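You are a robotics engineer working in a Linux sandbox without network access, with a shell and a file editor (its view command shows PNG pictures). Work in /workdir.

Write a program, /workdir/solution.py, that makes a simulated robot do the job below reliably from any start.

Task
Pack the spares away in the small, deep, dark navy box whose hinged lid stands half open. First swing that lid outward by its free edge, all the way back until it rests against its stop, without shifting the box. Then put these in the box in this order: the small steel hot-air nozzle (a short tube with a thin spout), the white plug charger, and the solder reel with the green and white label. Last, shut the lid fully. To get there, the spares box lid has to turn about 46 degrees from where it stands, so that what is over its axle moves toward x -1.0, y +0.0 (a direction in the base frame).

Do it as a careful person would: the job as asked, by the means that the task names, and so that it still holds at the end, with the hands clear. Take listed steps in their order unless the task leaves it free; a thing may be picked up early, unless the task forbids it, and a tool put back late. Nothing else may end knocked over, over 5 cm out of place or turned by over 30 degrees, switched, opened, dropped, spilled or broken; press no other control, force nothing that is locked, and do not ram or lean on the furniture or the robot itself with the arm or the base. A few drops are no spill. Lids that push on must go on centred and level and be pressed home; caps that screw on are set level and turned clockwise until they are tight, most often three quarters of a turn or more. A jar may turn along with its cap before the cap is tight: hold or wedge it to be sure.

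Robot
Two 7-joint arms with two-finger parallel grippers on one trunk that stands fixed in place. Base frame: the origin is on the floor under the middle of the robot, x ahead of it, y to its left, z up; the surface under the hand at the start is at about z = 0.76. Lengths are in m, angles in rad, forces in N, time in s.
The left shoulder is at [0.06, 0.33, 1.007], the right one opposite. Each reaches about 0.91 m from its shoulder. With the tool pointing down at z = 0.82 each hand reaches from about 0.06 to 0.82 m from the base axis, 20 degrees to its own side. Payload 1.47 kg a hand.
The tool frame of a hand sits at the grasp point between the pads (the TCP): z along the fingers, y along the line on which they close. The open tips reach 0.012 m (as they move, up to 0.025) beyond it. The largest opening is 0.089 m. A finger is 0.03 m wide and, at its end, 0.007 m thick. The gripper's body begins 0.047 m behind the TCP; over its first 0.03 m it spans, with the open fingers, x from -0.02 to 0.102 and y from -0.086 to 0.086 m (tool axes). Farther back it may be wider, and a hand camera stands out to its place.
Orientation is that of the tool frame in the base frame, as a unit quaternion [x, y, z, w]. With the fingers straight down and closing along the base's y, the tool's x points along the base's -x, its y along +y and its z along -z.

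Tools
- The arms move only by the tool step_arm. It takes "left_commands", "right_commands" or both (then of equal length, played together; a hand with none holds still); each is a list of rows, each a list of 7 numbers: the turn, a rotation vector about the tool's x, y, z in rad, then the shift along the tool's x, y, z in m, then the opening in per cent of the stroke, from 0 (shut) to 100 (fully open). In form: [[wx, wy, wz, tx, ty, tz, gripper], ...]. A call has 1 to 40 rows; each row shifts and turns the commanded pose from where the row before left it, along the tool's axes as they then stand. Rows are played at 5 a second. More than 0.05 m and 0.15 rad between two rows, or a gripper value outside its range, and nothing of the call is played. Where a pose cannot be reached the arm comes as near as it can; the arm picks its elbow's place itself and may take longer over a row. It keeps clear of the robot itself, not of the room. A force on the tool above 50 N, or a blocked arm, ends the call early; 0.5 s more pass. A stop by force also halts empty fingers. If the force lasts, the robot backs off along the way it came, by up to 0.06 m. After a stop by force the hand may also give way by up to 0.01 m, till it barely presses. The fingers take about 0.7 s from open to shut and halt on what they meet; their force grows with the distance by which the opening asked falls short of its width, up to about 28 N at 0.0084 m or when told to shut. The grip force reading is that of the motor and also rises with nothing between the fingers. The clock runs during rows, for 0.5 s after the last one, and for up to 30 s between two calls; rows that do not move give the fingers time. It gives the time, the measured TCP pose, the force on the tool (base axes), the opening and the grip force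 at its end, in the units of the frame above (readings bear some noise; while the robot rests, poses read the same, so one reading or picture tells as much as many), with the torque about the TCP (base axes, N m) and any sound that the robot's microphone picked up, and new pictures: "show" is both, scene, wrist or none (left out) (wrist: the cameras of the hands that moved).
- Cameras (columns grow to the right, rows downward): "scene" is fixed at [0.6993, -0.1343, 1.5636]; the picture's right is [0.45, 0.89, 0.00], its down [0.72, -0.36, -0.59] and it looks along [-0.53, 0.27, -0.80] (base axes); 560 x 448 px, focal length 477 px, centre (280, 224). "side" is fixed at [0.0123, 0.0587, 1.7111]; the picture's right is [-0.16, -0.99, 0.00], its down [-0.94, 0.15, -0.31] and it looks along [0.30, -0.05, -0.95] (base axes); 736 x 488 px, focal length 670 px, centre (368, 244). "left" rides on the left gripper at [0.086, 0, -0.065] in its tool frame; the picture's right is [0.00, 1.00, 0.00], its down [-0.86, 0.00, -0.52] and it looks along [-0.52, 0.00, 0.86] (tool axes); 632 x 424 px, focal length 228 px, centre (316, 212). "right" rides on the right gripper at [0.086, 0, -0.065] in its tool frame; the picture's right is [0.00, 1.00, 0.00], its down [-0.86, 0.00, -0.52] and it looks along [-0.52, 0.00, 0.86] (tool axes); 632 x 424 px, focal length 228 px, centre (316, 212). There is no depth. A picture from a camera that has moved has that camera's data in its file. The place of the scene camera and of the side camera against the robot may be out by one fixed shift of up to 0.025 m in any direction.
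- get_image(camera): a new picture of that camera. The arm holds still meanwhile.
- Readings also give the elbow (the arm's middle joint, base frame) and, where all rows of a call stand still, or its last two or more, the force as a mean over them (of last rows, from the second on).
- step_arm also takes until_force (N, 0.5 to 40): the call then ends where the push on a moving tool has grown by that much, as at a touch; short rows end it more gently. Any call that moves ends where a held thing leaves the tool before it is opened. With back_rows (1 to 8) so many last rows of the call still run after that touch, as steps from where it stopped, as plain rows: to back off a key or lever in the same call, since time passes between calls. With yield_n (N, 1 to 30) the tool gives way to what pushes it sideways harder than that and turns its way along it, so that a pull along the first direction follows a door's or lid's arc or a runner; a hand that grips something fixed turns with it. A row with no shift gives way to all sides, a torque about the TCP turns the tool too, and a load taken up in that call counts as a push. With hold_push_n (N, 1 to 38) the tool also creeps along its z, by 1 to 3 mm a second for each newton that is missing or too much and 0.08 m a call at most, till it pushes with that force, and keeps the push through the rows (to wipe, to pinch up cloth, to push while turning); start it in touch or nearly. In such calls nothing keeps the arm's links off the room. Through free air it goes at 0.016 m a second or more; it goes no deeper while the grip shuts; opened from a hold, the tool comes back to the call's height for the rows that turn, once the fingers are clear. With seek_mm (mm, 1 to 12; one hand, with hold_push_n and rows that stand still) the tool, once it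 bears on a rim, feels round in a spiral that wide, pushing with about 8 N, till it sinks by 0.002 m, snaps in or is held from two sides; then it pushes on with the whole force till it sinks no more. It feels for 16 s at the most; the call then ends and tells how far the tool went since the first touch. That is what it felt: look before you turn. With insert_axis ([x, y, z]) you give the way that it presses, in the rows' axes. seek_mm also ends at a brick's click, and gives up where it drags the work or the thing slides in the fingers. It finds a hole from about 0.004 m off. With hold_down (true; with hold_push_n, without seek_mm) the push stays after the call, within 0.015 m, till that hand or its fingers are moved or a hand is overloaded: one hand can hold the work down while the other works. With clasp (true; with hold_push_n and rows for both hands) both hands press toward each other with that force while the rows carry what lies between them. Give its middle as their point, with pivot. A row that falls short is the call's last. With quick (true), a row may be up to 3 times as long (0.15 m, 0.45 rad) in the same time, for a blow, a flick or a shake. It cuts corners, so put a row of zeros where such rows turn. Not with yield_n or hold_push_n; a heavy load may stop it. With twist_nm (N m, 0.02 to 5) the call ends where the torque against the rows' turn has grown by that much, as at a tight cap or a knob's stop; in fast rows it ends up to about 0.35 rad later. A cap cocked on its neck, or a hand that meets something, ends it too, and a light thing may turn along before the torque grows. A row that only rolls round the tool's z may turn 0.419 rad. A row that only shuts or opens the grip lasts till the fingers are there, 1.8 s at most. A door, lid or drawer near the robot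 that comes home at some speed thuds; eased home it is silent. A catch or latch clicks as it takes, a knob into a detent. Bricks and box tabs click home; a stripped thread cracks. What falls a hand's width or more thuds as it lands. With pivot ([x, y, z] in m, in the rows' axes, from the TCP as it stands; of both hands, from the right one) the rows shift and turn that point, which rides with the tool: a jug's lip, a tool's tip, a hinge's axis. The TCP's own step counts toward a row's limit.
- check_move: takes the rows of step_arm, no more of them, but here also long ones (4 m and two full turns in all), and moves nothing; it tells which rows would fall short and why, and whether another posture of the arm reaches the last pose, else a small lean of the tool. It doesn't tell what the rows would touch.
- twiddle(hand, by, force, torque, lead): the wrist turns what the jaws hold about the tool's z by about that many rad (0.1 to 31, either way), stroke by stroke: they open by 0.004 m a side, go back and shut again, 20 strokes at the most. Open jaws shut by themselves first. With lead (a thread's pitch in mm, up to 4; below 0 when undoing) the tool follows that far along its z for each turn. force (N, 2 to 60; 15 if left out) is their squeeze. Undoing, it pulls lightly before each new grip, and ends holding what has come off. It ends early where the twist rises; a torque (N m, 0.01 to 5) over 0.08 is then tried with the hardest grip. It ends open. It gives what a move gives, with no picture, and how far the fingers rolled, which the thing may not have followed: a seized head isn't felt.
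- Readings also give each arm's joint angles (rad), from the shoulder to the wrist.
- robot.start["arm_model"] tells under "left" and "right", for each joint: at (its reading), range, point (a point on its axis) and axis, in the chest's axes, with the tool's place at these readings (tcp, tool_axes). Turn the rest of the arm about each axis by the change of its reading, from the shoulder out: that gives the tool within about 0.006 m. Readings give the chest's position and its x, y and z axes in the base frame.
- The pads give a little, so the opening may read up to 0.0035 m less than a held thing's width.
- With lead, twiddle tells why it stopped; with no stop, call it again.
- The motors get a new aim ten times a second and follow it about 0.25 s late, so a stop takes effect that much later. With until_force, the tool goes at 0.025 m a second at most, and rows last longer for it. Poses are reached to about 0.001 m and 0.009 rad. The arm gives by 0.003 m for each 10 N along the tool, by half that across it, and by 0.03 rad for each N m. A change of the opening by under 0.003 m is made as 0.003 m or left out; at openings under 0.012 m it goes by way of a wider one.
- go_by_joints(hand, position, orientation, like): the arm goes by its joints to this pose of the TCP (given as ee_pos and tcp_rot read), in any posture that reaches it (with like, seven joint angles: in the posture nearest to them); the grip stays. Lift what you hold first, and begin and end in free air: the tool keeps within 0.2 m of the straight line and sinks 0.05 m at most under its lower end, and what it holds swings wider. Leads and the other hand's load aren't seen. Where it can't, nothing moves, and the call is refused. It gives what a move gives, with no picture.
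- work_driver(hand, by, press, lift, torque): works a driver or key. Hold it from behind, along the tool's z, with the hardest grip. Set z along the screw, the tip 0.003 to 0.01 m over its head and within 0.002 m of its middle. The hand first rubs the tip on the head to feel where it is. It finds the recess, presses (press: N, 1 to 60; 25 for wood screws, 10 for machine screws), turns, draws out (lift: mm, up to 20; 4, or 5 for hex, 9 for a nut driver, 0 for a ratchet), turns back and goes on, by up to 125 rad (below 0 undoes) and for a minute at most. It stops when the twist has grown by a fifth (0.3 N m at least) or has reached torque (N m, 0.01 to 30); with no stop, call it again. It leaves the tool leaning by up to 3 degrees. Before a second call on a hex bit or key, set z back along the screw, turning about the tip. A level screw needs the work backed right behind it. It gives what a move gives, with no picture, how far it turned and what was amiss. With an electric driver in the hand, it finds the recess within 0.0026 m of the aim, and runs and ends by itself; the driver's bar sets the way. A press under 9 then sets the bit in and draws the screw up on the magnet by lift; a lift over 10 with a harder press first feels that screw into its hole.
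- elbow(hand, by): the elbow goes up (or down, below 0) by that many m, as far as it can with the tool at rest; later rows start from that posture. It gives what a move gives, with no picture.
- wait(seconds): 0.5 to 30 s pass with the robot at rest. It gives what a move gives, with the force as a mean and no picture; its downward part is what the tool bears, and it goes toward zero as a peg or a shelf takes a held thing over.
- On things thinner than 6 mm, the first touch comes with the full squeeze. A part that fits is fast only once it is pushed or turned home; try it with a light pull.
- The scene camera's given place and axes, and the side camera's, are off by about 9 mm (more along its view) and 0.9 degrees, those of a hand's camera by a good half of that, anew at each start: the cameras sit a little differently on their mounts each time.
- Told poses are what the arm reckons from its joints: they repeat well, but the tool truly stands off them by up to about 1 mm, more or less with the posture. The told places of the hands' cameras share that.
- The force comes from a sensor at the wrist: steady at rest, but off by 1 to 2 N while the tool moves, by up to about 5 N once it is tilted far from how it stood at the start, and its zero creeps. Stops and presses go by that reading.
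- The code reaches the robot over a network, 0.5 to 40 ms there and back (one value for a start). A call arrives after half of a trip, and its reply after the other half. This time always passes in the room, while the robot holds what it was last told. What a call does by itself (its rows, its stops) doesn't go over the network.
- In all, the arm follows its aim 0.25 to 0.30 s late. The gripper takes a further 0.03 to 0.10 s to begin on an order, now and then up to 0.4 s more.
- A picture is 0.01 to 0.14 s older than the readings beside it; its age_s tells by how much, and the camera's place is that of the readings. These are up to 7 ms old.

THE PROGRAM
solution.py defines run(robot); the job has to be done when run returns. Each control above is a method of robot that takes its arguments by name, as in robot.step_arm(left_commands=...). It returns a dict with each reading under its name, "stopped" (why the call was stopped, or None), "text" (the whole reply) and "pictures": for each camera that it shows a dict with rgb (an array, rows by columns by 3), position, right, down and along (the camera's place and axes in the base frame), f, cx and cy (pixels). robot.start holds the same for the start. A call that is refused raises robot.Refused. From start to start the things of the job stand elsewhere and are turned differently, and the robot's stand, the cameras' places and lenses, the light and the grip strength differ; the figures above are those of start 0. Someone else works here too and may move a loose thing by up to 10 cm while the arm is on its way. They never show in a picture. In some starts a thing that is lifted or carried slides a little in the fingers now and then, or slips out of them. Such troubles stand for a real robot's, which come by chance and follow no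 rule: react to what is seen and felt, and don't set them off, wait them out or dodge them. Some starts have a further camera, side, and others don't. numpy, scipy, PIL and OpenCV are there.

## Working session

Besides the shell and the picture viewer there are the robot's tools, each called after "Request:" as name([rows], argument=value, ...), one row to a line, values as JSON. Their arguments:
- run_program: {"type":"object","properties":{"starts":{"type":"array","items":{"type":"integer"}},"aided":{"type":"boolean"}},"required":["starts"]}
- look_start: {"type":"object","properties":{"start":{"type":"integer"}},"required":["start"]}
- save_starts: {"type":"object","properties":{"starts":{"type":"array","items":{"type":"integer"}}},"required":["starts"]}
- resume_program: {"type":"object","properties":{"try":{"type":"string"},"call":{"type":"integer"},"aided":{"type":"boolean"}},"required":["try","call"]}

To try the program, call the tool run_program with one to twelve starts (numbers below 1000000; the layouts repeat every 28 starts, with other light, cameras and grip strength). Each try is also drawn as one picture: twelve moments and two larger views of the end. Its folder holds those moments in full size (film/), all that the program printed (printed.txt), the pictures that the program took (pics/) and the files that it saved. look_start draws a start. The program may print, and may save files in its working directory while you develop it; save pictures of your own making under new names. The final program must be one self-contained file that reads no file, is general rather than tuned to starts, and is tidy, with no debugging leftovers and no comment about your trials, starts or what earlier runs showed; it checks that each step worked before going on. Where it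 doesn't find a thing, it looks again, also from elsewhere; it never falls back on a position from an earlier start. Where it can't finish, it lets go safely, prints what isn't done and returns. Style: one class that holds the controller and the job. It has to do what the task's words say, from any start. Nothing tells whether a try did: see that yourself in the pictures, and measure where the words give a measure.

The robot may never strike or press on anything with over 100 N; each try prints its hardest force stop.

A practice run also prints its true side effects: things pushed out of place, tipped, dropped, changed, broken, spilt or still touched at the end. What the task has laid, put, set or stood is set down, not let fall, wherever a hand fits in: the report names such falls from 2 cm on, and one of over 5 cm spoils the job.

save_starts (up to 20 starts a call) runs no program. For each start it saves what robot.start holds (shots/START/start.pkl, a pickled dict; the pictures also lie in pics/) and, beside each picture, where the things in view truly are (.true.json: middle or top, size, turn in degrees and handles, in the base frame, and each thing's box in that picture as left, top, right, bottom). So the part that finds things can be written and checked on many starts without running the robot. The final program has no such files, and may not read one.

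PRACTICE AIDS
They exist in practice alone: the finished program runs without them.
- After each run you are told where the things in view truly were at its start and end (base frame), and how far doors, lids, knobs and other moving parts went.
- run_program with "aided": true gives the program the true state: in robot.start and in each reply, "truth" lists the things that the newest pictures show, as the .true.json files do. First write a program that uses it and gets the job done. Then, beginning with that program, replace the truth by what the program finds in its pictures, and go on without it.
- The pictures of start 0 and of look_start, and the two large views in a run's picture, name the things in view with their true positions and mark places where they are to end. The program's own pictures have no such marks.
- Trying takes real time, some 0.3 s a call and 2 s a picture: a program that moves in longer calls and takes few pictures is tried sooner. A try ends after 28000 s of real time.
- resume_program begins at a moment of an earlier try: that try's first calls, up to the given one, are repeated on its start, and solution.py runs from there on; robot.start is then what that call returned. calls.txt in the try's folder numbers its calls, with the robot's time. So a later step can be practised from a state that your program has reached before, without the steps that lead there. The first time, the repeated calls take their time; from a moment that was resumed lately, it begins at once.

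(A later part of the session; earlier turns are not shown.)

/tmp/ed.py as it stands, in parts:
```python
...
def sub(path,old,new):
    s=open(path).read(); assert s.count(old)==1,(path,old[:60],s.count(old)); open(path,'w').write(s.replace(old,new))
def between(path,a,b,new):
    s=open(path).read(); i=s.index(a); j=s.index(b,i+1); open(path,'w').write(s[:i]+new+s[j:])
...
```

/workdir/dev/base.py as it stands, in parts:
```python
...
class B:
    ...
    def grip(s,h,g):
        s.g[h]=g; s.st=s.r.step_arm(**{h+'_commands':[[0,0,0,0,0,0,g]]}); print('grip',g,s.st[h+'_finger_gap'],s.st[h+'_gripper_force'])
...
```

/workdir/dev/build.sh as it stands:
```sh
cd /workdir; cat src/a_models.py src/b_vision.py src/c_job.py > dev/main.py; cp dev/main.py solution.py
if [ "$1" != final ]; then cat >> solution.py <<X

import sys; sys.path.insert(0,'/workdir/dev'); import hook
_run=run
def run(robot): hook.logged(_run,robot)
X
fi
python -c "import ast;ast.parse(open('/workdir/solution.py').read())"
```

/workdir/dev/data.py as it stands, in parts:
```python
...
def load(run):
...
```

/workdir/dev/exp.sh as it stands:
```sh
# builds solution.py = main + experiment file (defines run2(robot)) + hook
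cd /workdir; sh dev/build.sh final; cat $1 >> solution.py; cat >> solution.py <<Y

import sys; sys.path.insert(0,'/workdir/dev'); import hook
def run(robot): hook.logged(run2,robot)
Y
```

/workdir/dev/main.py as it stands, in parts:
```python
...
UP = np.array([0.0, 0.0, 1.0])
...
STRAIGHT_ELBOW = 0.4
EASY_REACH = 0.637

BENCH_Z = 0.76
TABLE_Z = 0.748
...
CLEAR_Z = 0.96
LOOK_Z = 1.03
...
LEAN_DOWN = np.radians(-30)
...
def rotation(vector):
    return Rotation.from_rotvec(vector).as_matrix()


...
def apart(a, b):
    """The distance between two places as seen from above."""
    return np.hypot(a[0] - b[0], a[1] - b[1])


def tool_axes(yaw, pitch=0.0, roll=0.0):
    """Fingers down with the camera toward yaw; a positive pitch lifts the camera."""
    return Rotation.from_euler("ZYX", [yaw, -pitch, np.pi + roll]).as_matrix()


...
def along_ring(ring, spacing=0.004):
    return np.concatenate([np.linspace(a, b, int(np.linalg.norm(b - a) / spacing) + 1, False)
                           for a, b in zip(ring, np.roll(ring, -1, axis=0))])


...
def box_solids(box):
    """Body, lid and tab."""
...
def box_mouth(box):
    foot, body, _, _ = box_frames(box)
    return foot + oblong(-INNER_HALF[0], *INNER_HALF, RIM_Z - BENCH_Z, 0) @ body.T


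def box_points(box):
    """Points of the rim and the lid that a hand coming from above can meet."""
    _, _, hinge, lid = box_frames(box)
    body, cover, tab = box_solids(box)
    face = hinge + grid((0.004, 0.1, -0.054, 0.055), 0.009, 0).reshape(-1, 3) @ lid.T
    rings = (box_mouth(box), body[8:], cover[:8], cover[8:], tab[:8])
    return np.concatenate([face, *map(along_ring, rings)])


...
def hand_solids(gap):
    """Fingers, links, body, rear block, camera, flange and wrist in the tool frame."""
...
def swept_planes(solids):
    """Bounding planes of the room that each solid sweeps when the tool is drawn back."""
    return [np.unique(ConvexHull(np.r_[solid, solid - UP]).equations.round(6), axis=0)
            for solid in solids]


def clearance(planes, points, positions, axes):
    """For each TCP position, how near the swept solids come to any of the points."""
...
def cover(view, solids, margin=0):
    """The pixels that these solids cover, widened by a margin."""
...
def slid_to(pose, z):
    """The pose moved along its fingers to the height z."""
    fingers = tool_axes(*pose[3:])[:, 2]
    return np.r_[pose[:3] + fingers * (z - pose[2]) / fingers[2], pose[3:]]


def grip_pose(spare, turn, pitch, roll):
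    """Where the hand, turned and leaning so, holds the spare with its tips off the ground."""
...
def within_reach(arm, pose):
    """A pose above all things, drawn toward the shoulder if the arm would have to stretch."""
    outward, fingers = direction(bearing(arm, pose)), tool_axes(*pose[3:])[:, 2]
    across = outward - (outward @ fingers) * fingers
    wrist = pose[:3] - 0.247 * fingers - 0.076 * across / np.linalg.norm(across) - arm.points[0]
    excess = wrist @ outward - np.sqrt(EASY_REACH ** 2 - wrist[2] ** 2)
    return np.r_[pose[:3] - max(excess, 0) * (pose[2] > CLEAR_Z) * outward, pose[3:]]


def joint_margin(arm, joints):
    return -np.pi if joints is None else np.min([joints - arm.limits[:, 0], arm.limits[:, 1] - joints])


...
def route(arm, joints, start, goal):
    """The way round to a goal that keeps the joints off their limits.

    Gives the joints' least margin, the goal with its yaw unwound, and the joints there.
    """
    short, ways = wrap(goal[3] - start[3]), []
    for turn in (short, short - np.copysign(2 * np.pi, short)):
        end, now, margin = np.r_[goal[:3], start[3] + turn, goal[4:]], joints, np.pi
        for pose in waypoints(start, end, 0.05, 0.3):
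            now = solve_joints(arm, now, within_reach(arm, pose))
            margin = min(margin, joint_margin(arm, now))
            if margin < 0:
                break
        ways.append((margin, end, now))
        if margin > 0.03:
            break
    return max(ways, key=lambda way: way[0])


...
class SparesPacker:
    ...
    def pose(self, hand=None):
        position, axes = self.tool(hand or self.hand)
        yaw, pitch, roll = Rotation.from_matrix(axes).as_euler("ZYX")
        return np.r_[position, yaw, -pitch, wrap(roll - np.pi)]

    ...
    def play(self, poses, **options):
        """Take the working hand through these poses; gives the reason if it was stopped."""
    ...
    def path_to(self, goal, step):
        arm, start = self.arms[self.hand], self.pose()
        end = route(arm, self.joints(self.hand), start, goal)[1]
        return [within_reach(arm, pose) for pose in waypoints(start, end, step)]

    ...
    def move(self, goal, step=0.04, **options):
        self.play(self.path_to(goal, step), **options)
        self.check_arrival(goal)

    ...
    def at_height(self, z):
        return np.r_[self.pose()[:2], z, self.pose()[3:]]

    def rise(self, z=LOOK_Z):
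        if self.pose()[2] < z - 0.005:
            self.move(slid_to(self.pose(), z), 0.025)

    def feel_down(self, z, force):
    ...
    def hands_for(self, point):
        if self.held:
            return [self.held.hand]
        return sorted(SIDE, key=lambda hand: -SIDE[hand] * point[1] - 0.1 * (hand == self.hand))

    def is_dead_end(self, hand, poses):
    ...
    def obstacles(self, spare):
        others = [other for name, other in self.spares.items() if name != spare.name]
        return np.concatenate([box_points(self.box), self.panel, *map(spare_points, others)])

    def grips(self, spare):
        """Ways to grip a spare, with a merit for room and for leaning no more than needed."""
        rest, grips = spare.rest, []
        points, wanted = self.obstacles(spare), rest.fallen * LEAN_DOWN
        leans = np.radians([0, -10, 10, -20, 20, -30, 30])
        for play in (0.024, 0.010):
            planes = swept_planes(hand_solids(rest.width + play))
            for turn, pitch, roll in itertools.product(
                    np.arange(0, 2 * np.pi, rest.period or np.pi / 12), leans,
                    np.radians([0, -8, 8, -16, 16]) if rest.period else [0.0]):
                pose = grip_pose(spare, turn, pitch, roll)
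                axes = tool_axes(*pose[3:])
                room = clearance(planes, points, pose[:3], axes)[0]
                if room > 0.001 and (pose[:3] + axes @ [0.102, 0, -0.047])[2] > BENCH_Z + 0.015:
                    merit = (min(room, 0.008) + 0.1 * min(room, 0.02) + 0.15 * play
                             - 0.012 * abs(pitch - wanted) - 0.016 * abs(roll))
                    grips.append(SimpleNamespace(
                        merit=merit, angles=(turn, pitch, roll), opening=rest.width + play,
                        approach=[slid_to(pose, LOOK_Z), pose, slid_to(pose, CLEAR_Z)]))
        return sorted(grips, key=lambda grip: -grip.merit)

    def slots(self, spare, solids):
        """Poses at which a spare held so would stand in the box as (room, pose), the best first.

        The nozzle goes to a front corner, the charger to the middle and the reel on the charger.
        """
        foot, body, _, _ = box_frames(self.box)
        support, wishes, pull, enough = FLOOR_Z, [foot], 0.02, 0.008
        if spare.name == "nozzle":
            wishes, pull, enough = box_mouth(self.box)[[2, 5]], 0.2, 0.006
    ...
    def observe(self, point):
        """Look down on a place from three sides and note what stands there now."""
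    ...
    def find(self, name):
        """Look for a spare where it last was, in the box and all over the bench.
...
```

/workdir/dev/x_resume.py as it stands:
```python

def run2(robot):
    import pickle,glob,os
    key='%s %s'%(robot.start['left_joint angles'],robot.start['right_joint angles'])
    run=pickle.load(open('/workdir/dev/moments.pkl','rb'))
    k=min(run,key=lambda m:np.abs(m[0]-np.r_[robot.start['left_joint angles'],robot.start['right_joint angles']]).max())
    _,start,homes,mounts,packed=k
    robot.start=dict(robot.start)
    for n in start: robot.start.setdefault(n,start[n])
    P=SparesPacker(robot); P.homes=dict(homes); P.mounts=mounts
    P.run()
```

```bash
cd /workdir; cat dev/ed.py; cp -r src bak/src_023; cat > /tmp/e12.py <<'E'
import sys; sys.path.insert(0,'/workdir/dev')
from ed import *
sub(C,'''def joint_margin(arm, joints):''','''def shoulder_margin(arm, pose):
    """How well the wrist keeps off the other shoulder, on the scale of a joint's margin."""
    wrist = pose[:3] - WRIST_BACK * tool_axes(*pose[3:])[:, 2]
    return 10 * (apart(wrist, arm.points[0] * [1, -1, 1]) - 0.19)


def joint_margin(arm, joints):''')
sub(C,'''    wrist = pose[:3] - 0.247 * fingers - 0.076 * across / np.linalg.norm(across) - arm.points[0]
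''','''    wrist = pose[:3] - WRIST_BACK * fingers - 0.076 * across / np.linalg.norm(across) - arm.points[0]
''')
sub(A,'''EASY_REACH = 0.637
''','''EASY_REACH = 0.637
WRIST_BACK = 0.247
''')
sub(C,'''            margin = min(margin, joint_margin(arm, now))
''','''            margin = min(margin, joint_margin(arm, now), shoulder_margin(arm, pose))
''')
sub(C,'''        if self.pose()[2] < z - 0.005:
            self.move(slid_to(self.pose(), z), 0.025)
''','''        """Draw the hand back along its fingers or, where the arm can't, straight up."""
        if self.pose()[2] < z - 0.005:
            self.play(self.path_to(slid_to(self.pose(), z), 0.025))
        if self.pose()[2] < z - 0.005:
            self.move(self.at_height(z), 0.025)
''')
sub(C,'''        if self.held:
            self.observe(self.box)
        else:
            spare = self.find(name)''','''        if not self.held:
            spare = self.find(name)''')
E
python /tmp/e12.py; sh dev/exp.sh dev/x_resume.py; time python dev/t_plan.py 2>&1 | tail -5 | cut -c1-200
```

```text
import re
def sub(path,old,new):
    s=open(path).read(); assert s.count(old)==1,(path,old[:60],s.count(old)); open(path,'w').write(s.replace(old,new))
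def between(path,a,b,new):
    s=open(path).read(); i=s.index(a); j=s.index(b,i+1); open(path,'w').write(s[:i]+new+s[j:])
A,B,C=('/workdir/src/'+n for n in ('a_models.py','b_vision.py','c_job.py'))
23 | l p0 r0 o24 > y90 5.8 | r p0 r0 o24 > y40 4.1 | l p0 r0 o24 > y30 7.6 2s
24 | l p0 r0 o24 > y-90 5.8 | l p0 r0 o24 > y-40 4.1 | r p0 r0 o24 > y-30 7.6 2s
25 | l p0 r0 o24 > y90 5.8 | l p0 r0 o24 > y40 4.1 | r p0 r0 o24 > y30 7.6 2s
26 | l p0 r0 o24 > y-90 5.8 | l p0 r0 o24 > y-40 4.1 | l p0 r0 o24 > y-30 7.6 2s
27 | r p0 r0 o24 > y90 5.8 | l p-10 r8 o24 > y40 4.0 | l p0 r0 o24 > y40 4.6 2s
real	1m6.882s
user	1m6.891s
sys	0m0.128s
```

Request:
resume_program(try="019_start32", call=47, aided=true)

```text
start 32: the program ran to its end; ended at 415 s after 185 calls; force stops 0; side effects: none; picture: runs/024_start32/film.png
truly, at the start (base frame, m): spares box lid middle [0.503, 0.142, 0.877], turned to 53.8 degrees (shut 0.0, open 100.0); spare hot-air nozzle middle [0.351, 0.245, 0.777], turned 138.0 degrees; navy spares box middle [0.525, 0.135, 0.797], turned 72.0 degrees; plug charger middle [0.424, 0.192, 0.772], turned 80.0 degrees; solder reel middle [0.384, -0.08, 0.772], turned 92.0 degrees; soldering station cord middle [0.621, -0.279, 0.795]; opened phone housing middle [0.64, 0.18, 0.753], turned 170.0 degrees
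truly, at the end (base frame, m): spares box lid middle [0.54, 0.126, 0.838], turned to -0.0 degrees (shut 0.0, open 100.0); navy spares box middle [0.539, 0.126, 0.797], turned 65.0 degrees; plug charger middle [0.534, 0.138, 0.776], turned 115.0 degrees; solder reel middle [0.538, 0.13, 0.8], turned 126.0 degrees; soldering station middle [0.616, -0.405, 0.802], turned 90.0 degrees; soldering station plug middle [0.64, -0.242, 0.91], turned 0.0 degrees; brass wool tip cleaner middle [0.6, -0.505, 0.778], turned 90.0 degrees
truly, parts that move: spares box lid turns from 0 (shut) to 100 (open) degrees: 53.8 at the start, -0 to 100 on the way, -0 at the end; tool case lid turns from 0 (shut) to 105 (open) degrees: -0 at the start, -0 to -0 on the way, -0 at the end; iron power switch turns from -12 (shut) to 12 (open) degrees: -12 at the start, -12 to -12 on the way, -12 at the end
Setback (pack the nozzle): the box seemed to have moved
Setback (pack the nozzle): the nozzle is not in the box yet
```

Request:
resume_program(try="016_start13", call=175, aided=true)

```text
start 13: the program ran to its end; ended at 718 s after 251 calls; force stops 0; side effects: none; picture: runs/025_start13/film.png
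truly, at the start (base frame, m): spares box lid middle [0.617, 0.042, 0.877], turned to 53.8 degrees (shut 0.0, open 100.0); spare hot-air nozzle middle [0.494, 0.21, 0.777], turned -105.0 degrees; navy spares box middle [0.634, 0.027, 0.797], turned 49.0 degrees; plug charger middle [0.701, 0.228, 0.772], turned 39.0 degrees; solder reel middle [0.701, -0.204, 0.772], turned 103.0 degrees
truly, at the end (base frame, m): spares box lid middle [0.636, 0.026, 0.838], turned to -0.0 degrees (shut 0.0, open 100.0); spare hot-air nozzle middle [0.624, -0.008, 0.781], turned 141.0 degrees; navy spares box middle [0.636, 0.026, 0.797], turned 49.0 degrees; plug charger middle [0.648, 0.027, 0.782], turned -1.0 degrees; solder reel middle [0.638, 0.026, 0.812], turned 118.0 degrees
truly, parts that move: spares box lid turns from 0 (shut) to 100 (open) degrees: 53.8 at the start, -0 to 100 on the way, -0 at the end; iron power switch turns from -12 (shut) to 12 (open) degrees: -12 at the start, -12 to -12 on the way, -12 at the end; iron temperature knob turns from 0 (shut) to 270 (open) degrees: 0 at the start, 0 to 0 on the way, 0 at the end; side cutters arm turns from 0 (shut) to 26 (open) degrees: -0 at the start, -0 to -0 on the way, -0 at the end; tool case lid turns from 0 (shut) to 105 (open) degrees: -0 at the start, -0 to -0 on the way, -0 at the end
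Setback (pack the nozzle): the box seemed to have moved
Setback (pack the nozzle): the nozzle is not in the box yet
Setback (pack the reel): the reel is not in the box yet
```

```bash
cd /workdir; cat > /tmp/t1.py <<'E'
import sys,pickle,numpy as np
sys.path.insert(0,'/workdir/dev')
import main as M
from scipy.spatial.transform import Rotation as R
start,calls=pickle.load(open('runs/024_start32/calls.pkl','rb'))
def tool(o,h='left'): return np.array(o[h+'_ee_pos']),R.from_quat(o[h+'_tcp_rot']).as_matrix()
last=None
for i,(n,kw,o) in enumerate(calls,1):
    t=[t for t in o.get('truth',[]) if t['name']=='navy spares box']
    if n=='get_image' and t and t[0]['centre']!=last: last=t[0]['centre']; print(i,last,t[0].get('yaw'))
box=calls[52][2]['snap']['box']; print(box)
for b in (box,[0.525,0.135,box[2],box[3]]):
  body=M.box_solids(b)[0]
  pts=np.concatenate([M.along_ring(body[:8]*(1-s)+s*body[8:]) for s in (0.1,.3,.5,.7)])
  prev=calls[40][2]
  for i in range(42,54):
    n,kw,o=calls[i-1]
    if n!='step_arm': continue
    p,A=tool(prev); out=[]
    for row in kw['left_commands'][:10]:
        p=p+A@row[3:6]; A=A@M.rotation(row[:3])
        pl=M.swept_planes(M.hand_solids(o['left_finger_gap']))
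        out.append('%d/%d'%tuple(round(1000*M.clearance(pl,q,p,A)[0]) for q in (M.box_points(b),pts)))
    print(i,' '.join(out)); prev=o
E
python /tmp/t1.py
```

```text
5 [0.525, 0.135, 0.797] 72.0
46 [0.538, 0.127, 0.797] 65.0
[0.52350645 0.13584737 5.97651822 1.74001536]
42 3/-7
43 3/-2 3/16 8/40 14/65 20/90
44 26/89 30/86 33/82 33/76 32/74 24/73 16/70 15/70 15/75 15/85
47 108/192 119/215 138/238 161/261 184/284 207/308 230/331 254/354
42 4/-6
43 4/-1 4/17 9/41 15/66 21/90
44 28/89 32/87 34/82 34/77 33/74 26/73 17/71 17/71 17/76 16/86
47 109/193 120/216 139/239 162/262 185/286 208/309 231/332 255/355
```

```bash
cd /workdir; cat > /tmp/e13.py <<'E'
import sys; sys.path.insert(0,'/workdir/dev')
from ed import *
sub(A,'''    """Points of the rim and the lid that a hand coming from above can meet."""''','''    """Points of the box that a hand coming from above can meet."""''')
sub(A,'''    rings = (box_mouth(box), body[8:], cover[:8], cover[8:], tab[:8])''','''    rings = (box_mouth(box), body[:8] + 0.01 * UP, body[8:], cover[:8], cover[8:], tab[:8])''')
between(C,'''    def grips(self, spare):''','''    def slots(''','''    def grips(self, spare):
        """Ways to grip a spare, with a merit for room and for leaning no more than needed.

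        As a last resort a finger may brush what is low, for there the hand goes by feel.
        """
        rest, grips = spare.rest, []
        points, wanted = self.obstacles(spare), rest.fallen * LEAN_DOWN
        tall = points[:, 2] > BENCH_Z + 0.04
        leans = np.radians([0, -10, 10, -20, 20, -30, 30])
        for play in (0.024, 0.010):
            planes = swept_planes(hand_solids(rest.width + play))
            for turn, pitch, roll in itertools.product(
                    np.arange(0, 2 * np.pi, rest.period or np.pi / 12), leans,
                    np.radians([0, -8, 8, -16, 16]) if rest.period else [0.0]):
                pose = grip_pose(spare, turn, pitch, roll)
                axes = tool_axes(*pose[3:])
                high, low = (clearance(planes, points[part], pose[:3], axes)[0] for part in (tall, ~tall))
                camera = pose[:3] + axes @ [0.102, 0, -0.047]
                if high > 0.001 and low > -0.004 and camera[2] > BENCH_Z + 0.015:
                    merit = (np.interp(min(high, low), [-0.004, 0.001, 0.008, 0.02],
                                       [-0.02, 0.001, 0.009, 0.01])
                             + 0.15 * play - 0.012 * abs(pitch - wanted) - 0.016 * abs(roll))
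                    grips.append(SimpleNamespace(
                        merit=merit, angles=(turn, pitch, roll), opening=rest.width + play,
                        approach=[slid_to(pose, LOOK_Z), pose, slid_to(pose, CLEAR_Z)]))
        return sorted(grips, key=lambda grip: -grip.merit)

''')
E
python /tmp/e13.py; sh dev/exp.sh dev/x_resume.py; python dev/t_plan.py 2>&1 | cut -c1-100; ls runs | grep -E "^018"; cat dev/moments.py
```

```text
0 | l p0 r0 o24 > y90 5.8 | l p0 r16 o24 > y40 4.1 | r p0 r0 o24 > y30 7.6 3s
1 | l p-20 r0 o24 > y0 6.1 | l p-20 r0 o24 > y40 5.1 | l p0 r0 o24 > y0 7.1 3s
2 | l p0 r0 o24 > y90 5.8 | l p-10 r0 o24 > y40 4.0 | l p0 r0 o24 > y40 4.6 3s
3 | l p-10 r0 o24 > y90 5.8 | l p-10 r8 o24 > y40 4.0 | r p0 r0 o24 > y40 4.6 4s
4 | l p0 r0 o24 > y90 5.8 | l p0 r16 o10 > y40 4.1 | l p0 r0 o24 > y30 7.6 3s
5 | l p0 r0 o24 > y90 5.8 | l p0 r0 o24 > y40 4.1 | r p0 r0 o24 > y30 7.6 3s
6 | l p0 r0 o24 > y90 5.8 | l p0 r0 o24 > y40 4.1 | l p-10 r0 o24 > y30 6.9 3s
7 | l p0 r0 o24 > y90 5.8 | l p0 r0 o24 > y40 4.1 | l p0 r0 o24 > y30 7.6 3s
8 | l p0 r0 o24 > y90 5.8 | l p0 r0 o24 > y40 4.1 | r p0 r0 o24 > y30 7.6 3s
9 | l p0 r0 o24 > y-90 5.8 | l p0 r0 o24 > y-40 4.1 | r p-20 r0 o24 > y-30 7.7 4s
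10 | r p0 r0 o24 > y-90 5.8 | l p0 r0 o24 > y-40 4.1 | r p0 r0 o24 > y-30 7.6 4s
11 | l p0 r0 o24 > y-90 5.8 | l p0 r-8 o24 > y-40 4.1 | r p0 r0 o24 > y-30 7.6 3s
12 | l p0 r0 o24 > y90 5.8 | l p0 r0 o24 > y40 4.1 | l p0 r0 o24 > y30 7.6 3s
13 | l p0 r0 o24 > y90 5.8 | l p0 r0 o24 > y40 4.1 | r p0 r0 o24 > y30 7.6 3s
14 | l p0 r0 o24 > y-90 5.8 | l p0 r0 o24 > y-40 4.1 | r p-10 r0 o24 > y-30 6.9 4s
15 | l p-10 r0 o24 > y90 5.9 | l p0 r0 o24 > y40 4.1 | l p-10 r0 o24 > y30 6.9 4s
16 | l p0 r0 o24 > y-90 5.8 | r p0 r0 o24 > y-30 1.9 | l p0 r0 o24 > y-30 7.6 2s
17 | l p0 r0 o24 > y90 5.8 | l p0 r0 o24 > y40 4.1 | r p0 r0 o24 > y30 7.6 3s
18 | r p10 r0 o24 > y-90 5.9 | r p0 r0 o24 > y-40 4.1 | r p0 r0 o24 > y-30 7.6 3s
19 | l p-20 r0 o24 > y0 6.1 | l p0 r0 o24 > y-40 4.1 | r p0 r0 o24 > y0 7.1 4s
20 | l p0 r0 o24 > y-90 5.8 | l p0 r0 o24 > y-40 4.1 | r p0 r0 o24 > y-30 7.6 3s
21 | l p0 r0 o24 > y-90 5.8 | l p0 r0 o24 > y-40 4.1 | r p0 r0 o24 > y-30 7.6 3s
22 | l p0 r0 o24 > y90 5.8 | l p0 r0 o24 > y40 4.1 | l p0 r0 o24 > y30 7.6 3s
23 | l p0 r0 o24 > y90 5.8 | r p0 r0 o24 > y40 4.1 | l p0 r0 o24 > y30 7.6 2s
24 | l p0 r0 o24 > y-90 5.8 | l p0 r0 o24 > y-40 4.1 | r p0 r0 o24 > y-30 7.6 2s
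25 | l p0 r0 o24 > y90 5.8 | l p0 r0 o24 > y40 4.1 | r p0 r0 o24 > y30 7.6 3s
26 | l p0 r0 o24 > y-90 5.8 | l p0 r0 o24 > y-40 4.1 | l p0 r0 o24 > y-30 7.6 3s
27 | r p0 r0 o24 > y90 5.8 | l p-10 r8 o24 > y40 4.0 | l p0 r0 o24 > y40 4.6 2s
018_start25
import sys,pickle,numpy as np
out=[]
for a in sys.argv[1:]:
    run,c,names=a.split('@'); start,calls=pickle.load(open('/workdir/runs/%s/calls.pkl'%run,'rb')); o=calls[int(c)-1][2]
    sn=[o['snap'] for n,kw,o in calls if o['snap'] and len(o['snap']['spares'])==3][0]
    out.append((np.r_[o['left_joint angles'],o['right_joint angles']],{k:start[k] for k in('arm_model','chest position','chest axes')},{k:v[0] for k,v in sn['spares'].items() if k[0] in names},sn['mounts'],None))
pickle.dump(out,open('/workdir/dev/moments.pkl','wb'))
```

Request:
resume_program(try="016_start25", call=105, aided=true)

```text
start 25: the program ran to its end; ended at 594 s after 240 calls; force stops 0; side effects: none; picture: runs/026_start25/film.png
truly, at the start (base frame, m): spares box lid middle [0.406, -0.02, 0.877], turned to 53.8 degrees (shut 0.0, open 100.0); spare hot-air nozzle middle [0.436, 0.195, 0.777], turned -6.0 degrees; navy spares box middle [0.417, -0.04, 0.797], turned 29.0 degrees; plug charger middle [0.501, 0.146, 0.772], turned -96.0 degrees; solder reel middle [0.496, -0.15, 0.772], turned -168.0 degrees; soldering station plug middle [0.64, -0.242, 0.91], turned 0.0 degrees; soldering station cord middle [0.621, -0.279, 0.795]; soldering station middle [0.616, -0.405, 0.802], turned 90.0 degrees
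truly, at the end (base frame, m): spares box lid middle [0.418, -0.039, 0.838], turned to -0.0 degrees (shut 0.0, open 100.0); spare hot-air nozzle middle [0.454, -0.034, 0.781], turned -146.0 degrees; navy spares box middle [0.417, -0.038, 0.797], turned 29.0 degrees; plug charger middle [0.406, -0.034, 0.776], turned 159.0 degrees; solder reel middle [0.416, -0.038, 0.8], turned -139.0 degrees; soldering station middle [0.616, -0.405, 0.802], turned 90.0 degrees; soldering station plug middle [0.64, -0.242, 0.91], turned 0.0 degrees
truly, parts that move: spares box lid turns from 0 (shut) to 100 (open) degrees: 53.8 at the start, -0 to 100 on the way, -0 at the end; tool case lid turns from 0 (shut) to 105 (open) degrees: -0 at the start, -0 to -0 on the way, -0 at the end; iron power switch turns from -12 (shut) to 12 (open) degrees: -12 at the start, -12 to -12 on the way, -12 at the end; iron temperature knob turns from 0 (shut) to 270 (open) degrees: 0 at the start, 0 to 0 on the way, 0 at the end
Setback (pack the nozzle): the fingers did not close on the nozzle
Setback (pack the nozzle): no hand has room to take the nozzle
Setback (pack the nozzle): the nozzle is not in the box yet
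```

Request:
resume_program(try="019_start32", call=47, aided=true)

```text
start 32: the program ran to its end; ended at 434 s after 201 calls; force stops 0; side effects: none; picture: runs/027_start32/film.png
truly, at the start (base frame, m): spares box lid middle [0.503, 0.142, 0.877], turned to 53.8 degrees (shut 0.0, open 100.0); spare hot-air nozzle middle [0.351, 0.245, 0.777], turned 138.0 degrees; navy spares box middle [0.525, 0.135, 0.797], turned 72.0 degrees; plug charger middle [0.424, 0.192, 0.772], turned 80.0 degrees; solder reel middle [0.384, -0.08, 0.772], turned 92.0 degrees; soldering station cord middle [0.621, -0.279, 0.795]; opened phone housing middle [0.64, 0.18, 0.753], turned 170.0 degrees
truly, at the end (base frame, m): spares box lid middle [0.526, 0.135, 0.838], turned to -0.0 degrees (shut 0.0, open 100.0); navy spares box middle [0.526, 0.135, 0.797], turned 72.0 degrees; plug charger middle [0.518, 0.146, 0.776], turned 124.0 degrees; solder reel middle [0.524, 0.137, 0.8], turned 120.0 degrees; soldering station middle [0.616, -0.405, 0.802], turned 90.0 degrees; soldering station plug middle [0.64, -0.242, 0.91], turned 0.0 degrees; brass wool tip cleaner middle [0.6, -0.505, 0.778], turned 90.0 degrees
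truly, parts that move: spares box lid turns from 0 (shut) to 100 (open) degrees: 53.8 at the start, -0 to 100 on the way, -0 at the end; tool case lid turns from 0 (shut) to 105 (open) degrees: -0 at the start, -0 to -0 on the way, -0 at the end; iron power switch turns from -12 (shut) to 12 (open) degrees: -12 at the start, -12 to -12 on the way, -12 at the end
Setback (pack the nozzle): the nozzle is not in the box yet
```

```bash
cd /workdir; sh dev/build.sh; cp -r src bak/src_027; cat dev/rep.py
```

```text
import sys,glob,pickle,re,numpy as np
from scipy.spatial.transform import Rotation as R
NM={'spare hot-air nozzle':'nozzle','plug charger':'charger','solder reel':'reel','navy spares box':'box','spares box lid':'lid'}
def rep(d,verbose):
    start,calls=pickle.load(open(d+'/calls.pkl','rb')); lines=open(d+'/trace.txt').read().split('\n')
    K={}; out=[]; state=start; since=[]; order=iter(['nozzle','charger','reel']); cur=None; grip=None
    for l in lines:
        if l.startswith('# Done'):
            if 'open' in l or 'pack' in l: cur=next(order,None)
            continue
        if l.startswith(('#','REF')): out.append('['+l[2:100].replace('Setback ','')+']'); continue
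        if not l: continue
        i=int(l.split()[0]); n,kw,o=calls[i-1]; tag=l.split()[2]
        if n=='wait': state=o; continue
        if n!='get_image':
            h=kw.get('hand') or [k for k in kw if k.endswith('_commands')][0].split('_')[0]
            state=o; since.append(tag)
            for t in o['text'].split('\n'):
                if 'heard' in t and 'shut_lid' not in tag or 'out of reach' in t: out.append('{%d %s}'%(i,t[:80]))
            if o['stopped'] and 'as much as was asked' not in o['stopped']: out.append('{%d %s %s}'%(i,tag,o['stopped'][:150]))
            if tag.endswith('set_down/set_jaws') and verbose: out.append('rel%.1f'%(1e3*(o[h+'_ee_pos'][2]-.764)))
            if 'shut_lid' in tag and 'until_force' in kw and verbose: out.append('F%d:%.1f%s'%(kw['until_force'],1e3*(o[h+'_ee_pos'][2]-.8643),'*'*('click' in o['text'])))
            continue
        for t in o.get('truth',[]):
            k=NM.get(t['name'])
            if not k or k=='lid': continue
            c=np.array(t['centre']); 
            if k in K:
                dd=1e3*np.linalg.norm(c-K[k]['centre']); ph='+'.join(sorted({s.split('/')[-2] for s in since if '/' in s and s.split('/')[-2] in('stroke','open_lid','shut_lid','set_down','pick')}))
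                if k=='box' and dd>(1.1 if verbose else 2.3): out.append('BOX%.0f@%d%s'%(dd,i,ph))
                if k!='box' and dd>3 and not any(('put_away' in s) for s in since): out.append('%s moved %.0f@%d'%(k,dd,i))
                if k!='box' and abs(t.get('tilt',0)-K[k].get('tilt',0))>4: out.append('%s tilt %s@%d'%(k,t.get('tilt'),i))
            if k==cur and 'put_away' in tag and verbose:
                ax=R.from_quat(state[h+'_tcp_rot']).as_matrix(); out.append('%s%s'%(k[0],np.round(1e3*(c-state[h+'_ee_pos'])@ax).astype(int).tolist()))
            K[k]=t
        since=[]
    print(d.split('/')[-1],' '.join(out).replace(', ',','))
v='-v' in sys.argv
for p in sys.argv[1:]:
    if p[0]!='-':
        for d in sorted(glob.glob('/workdir/runs/'+p+'*'),key=lambda d:int(d.split('start')[1])): rep(d,v)
```

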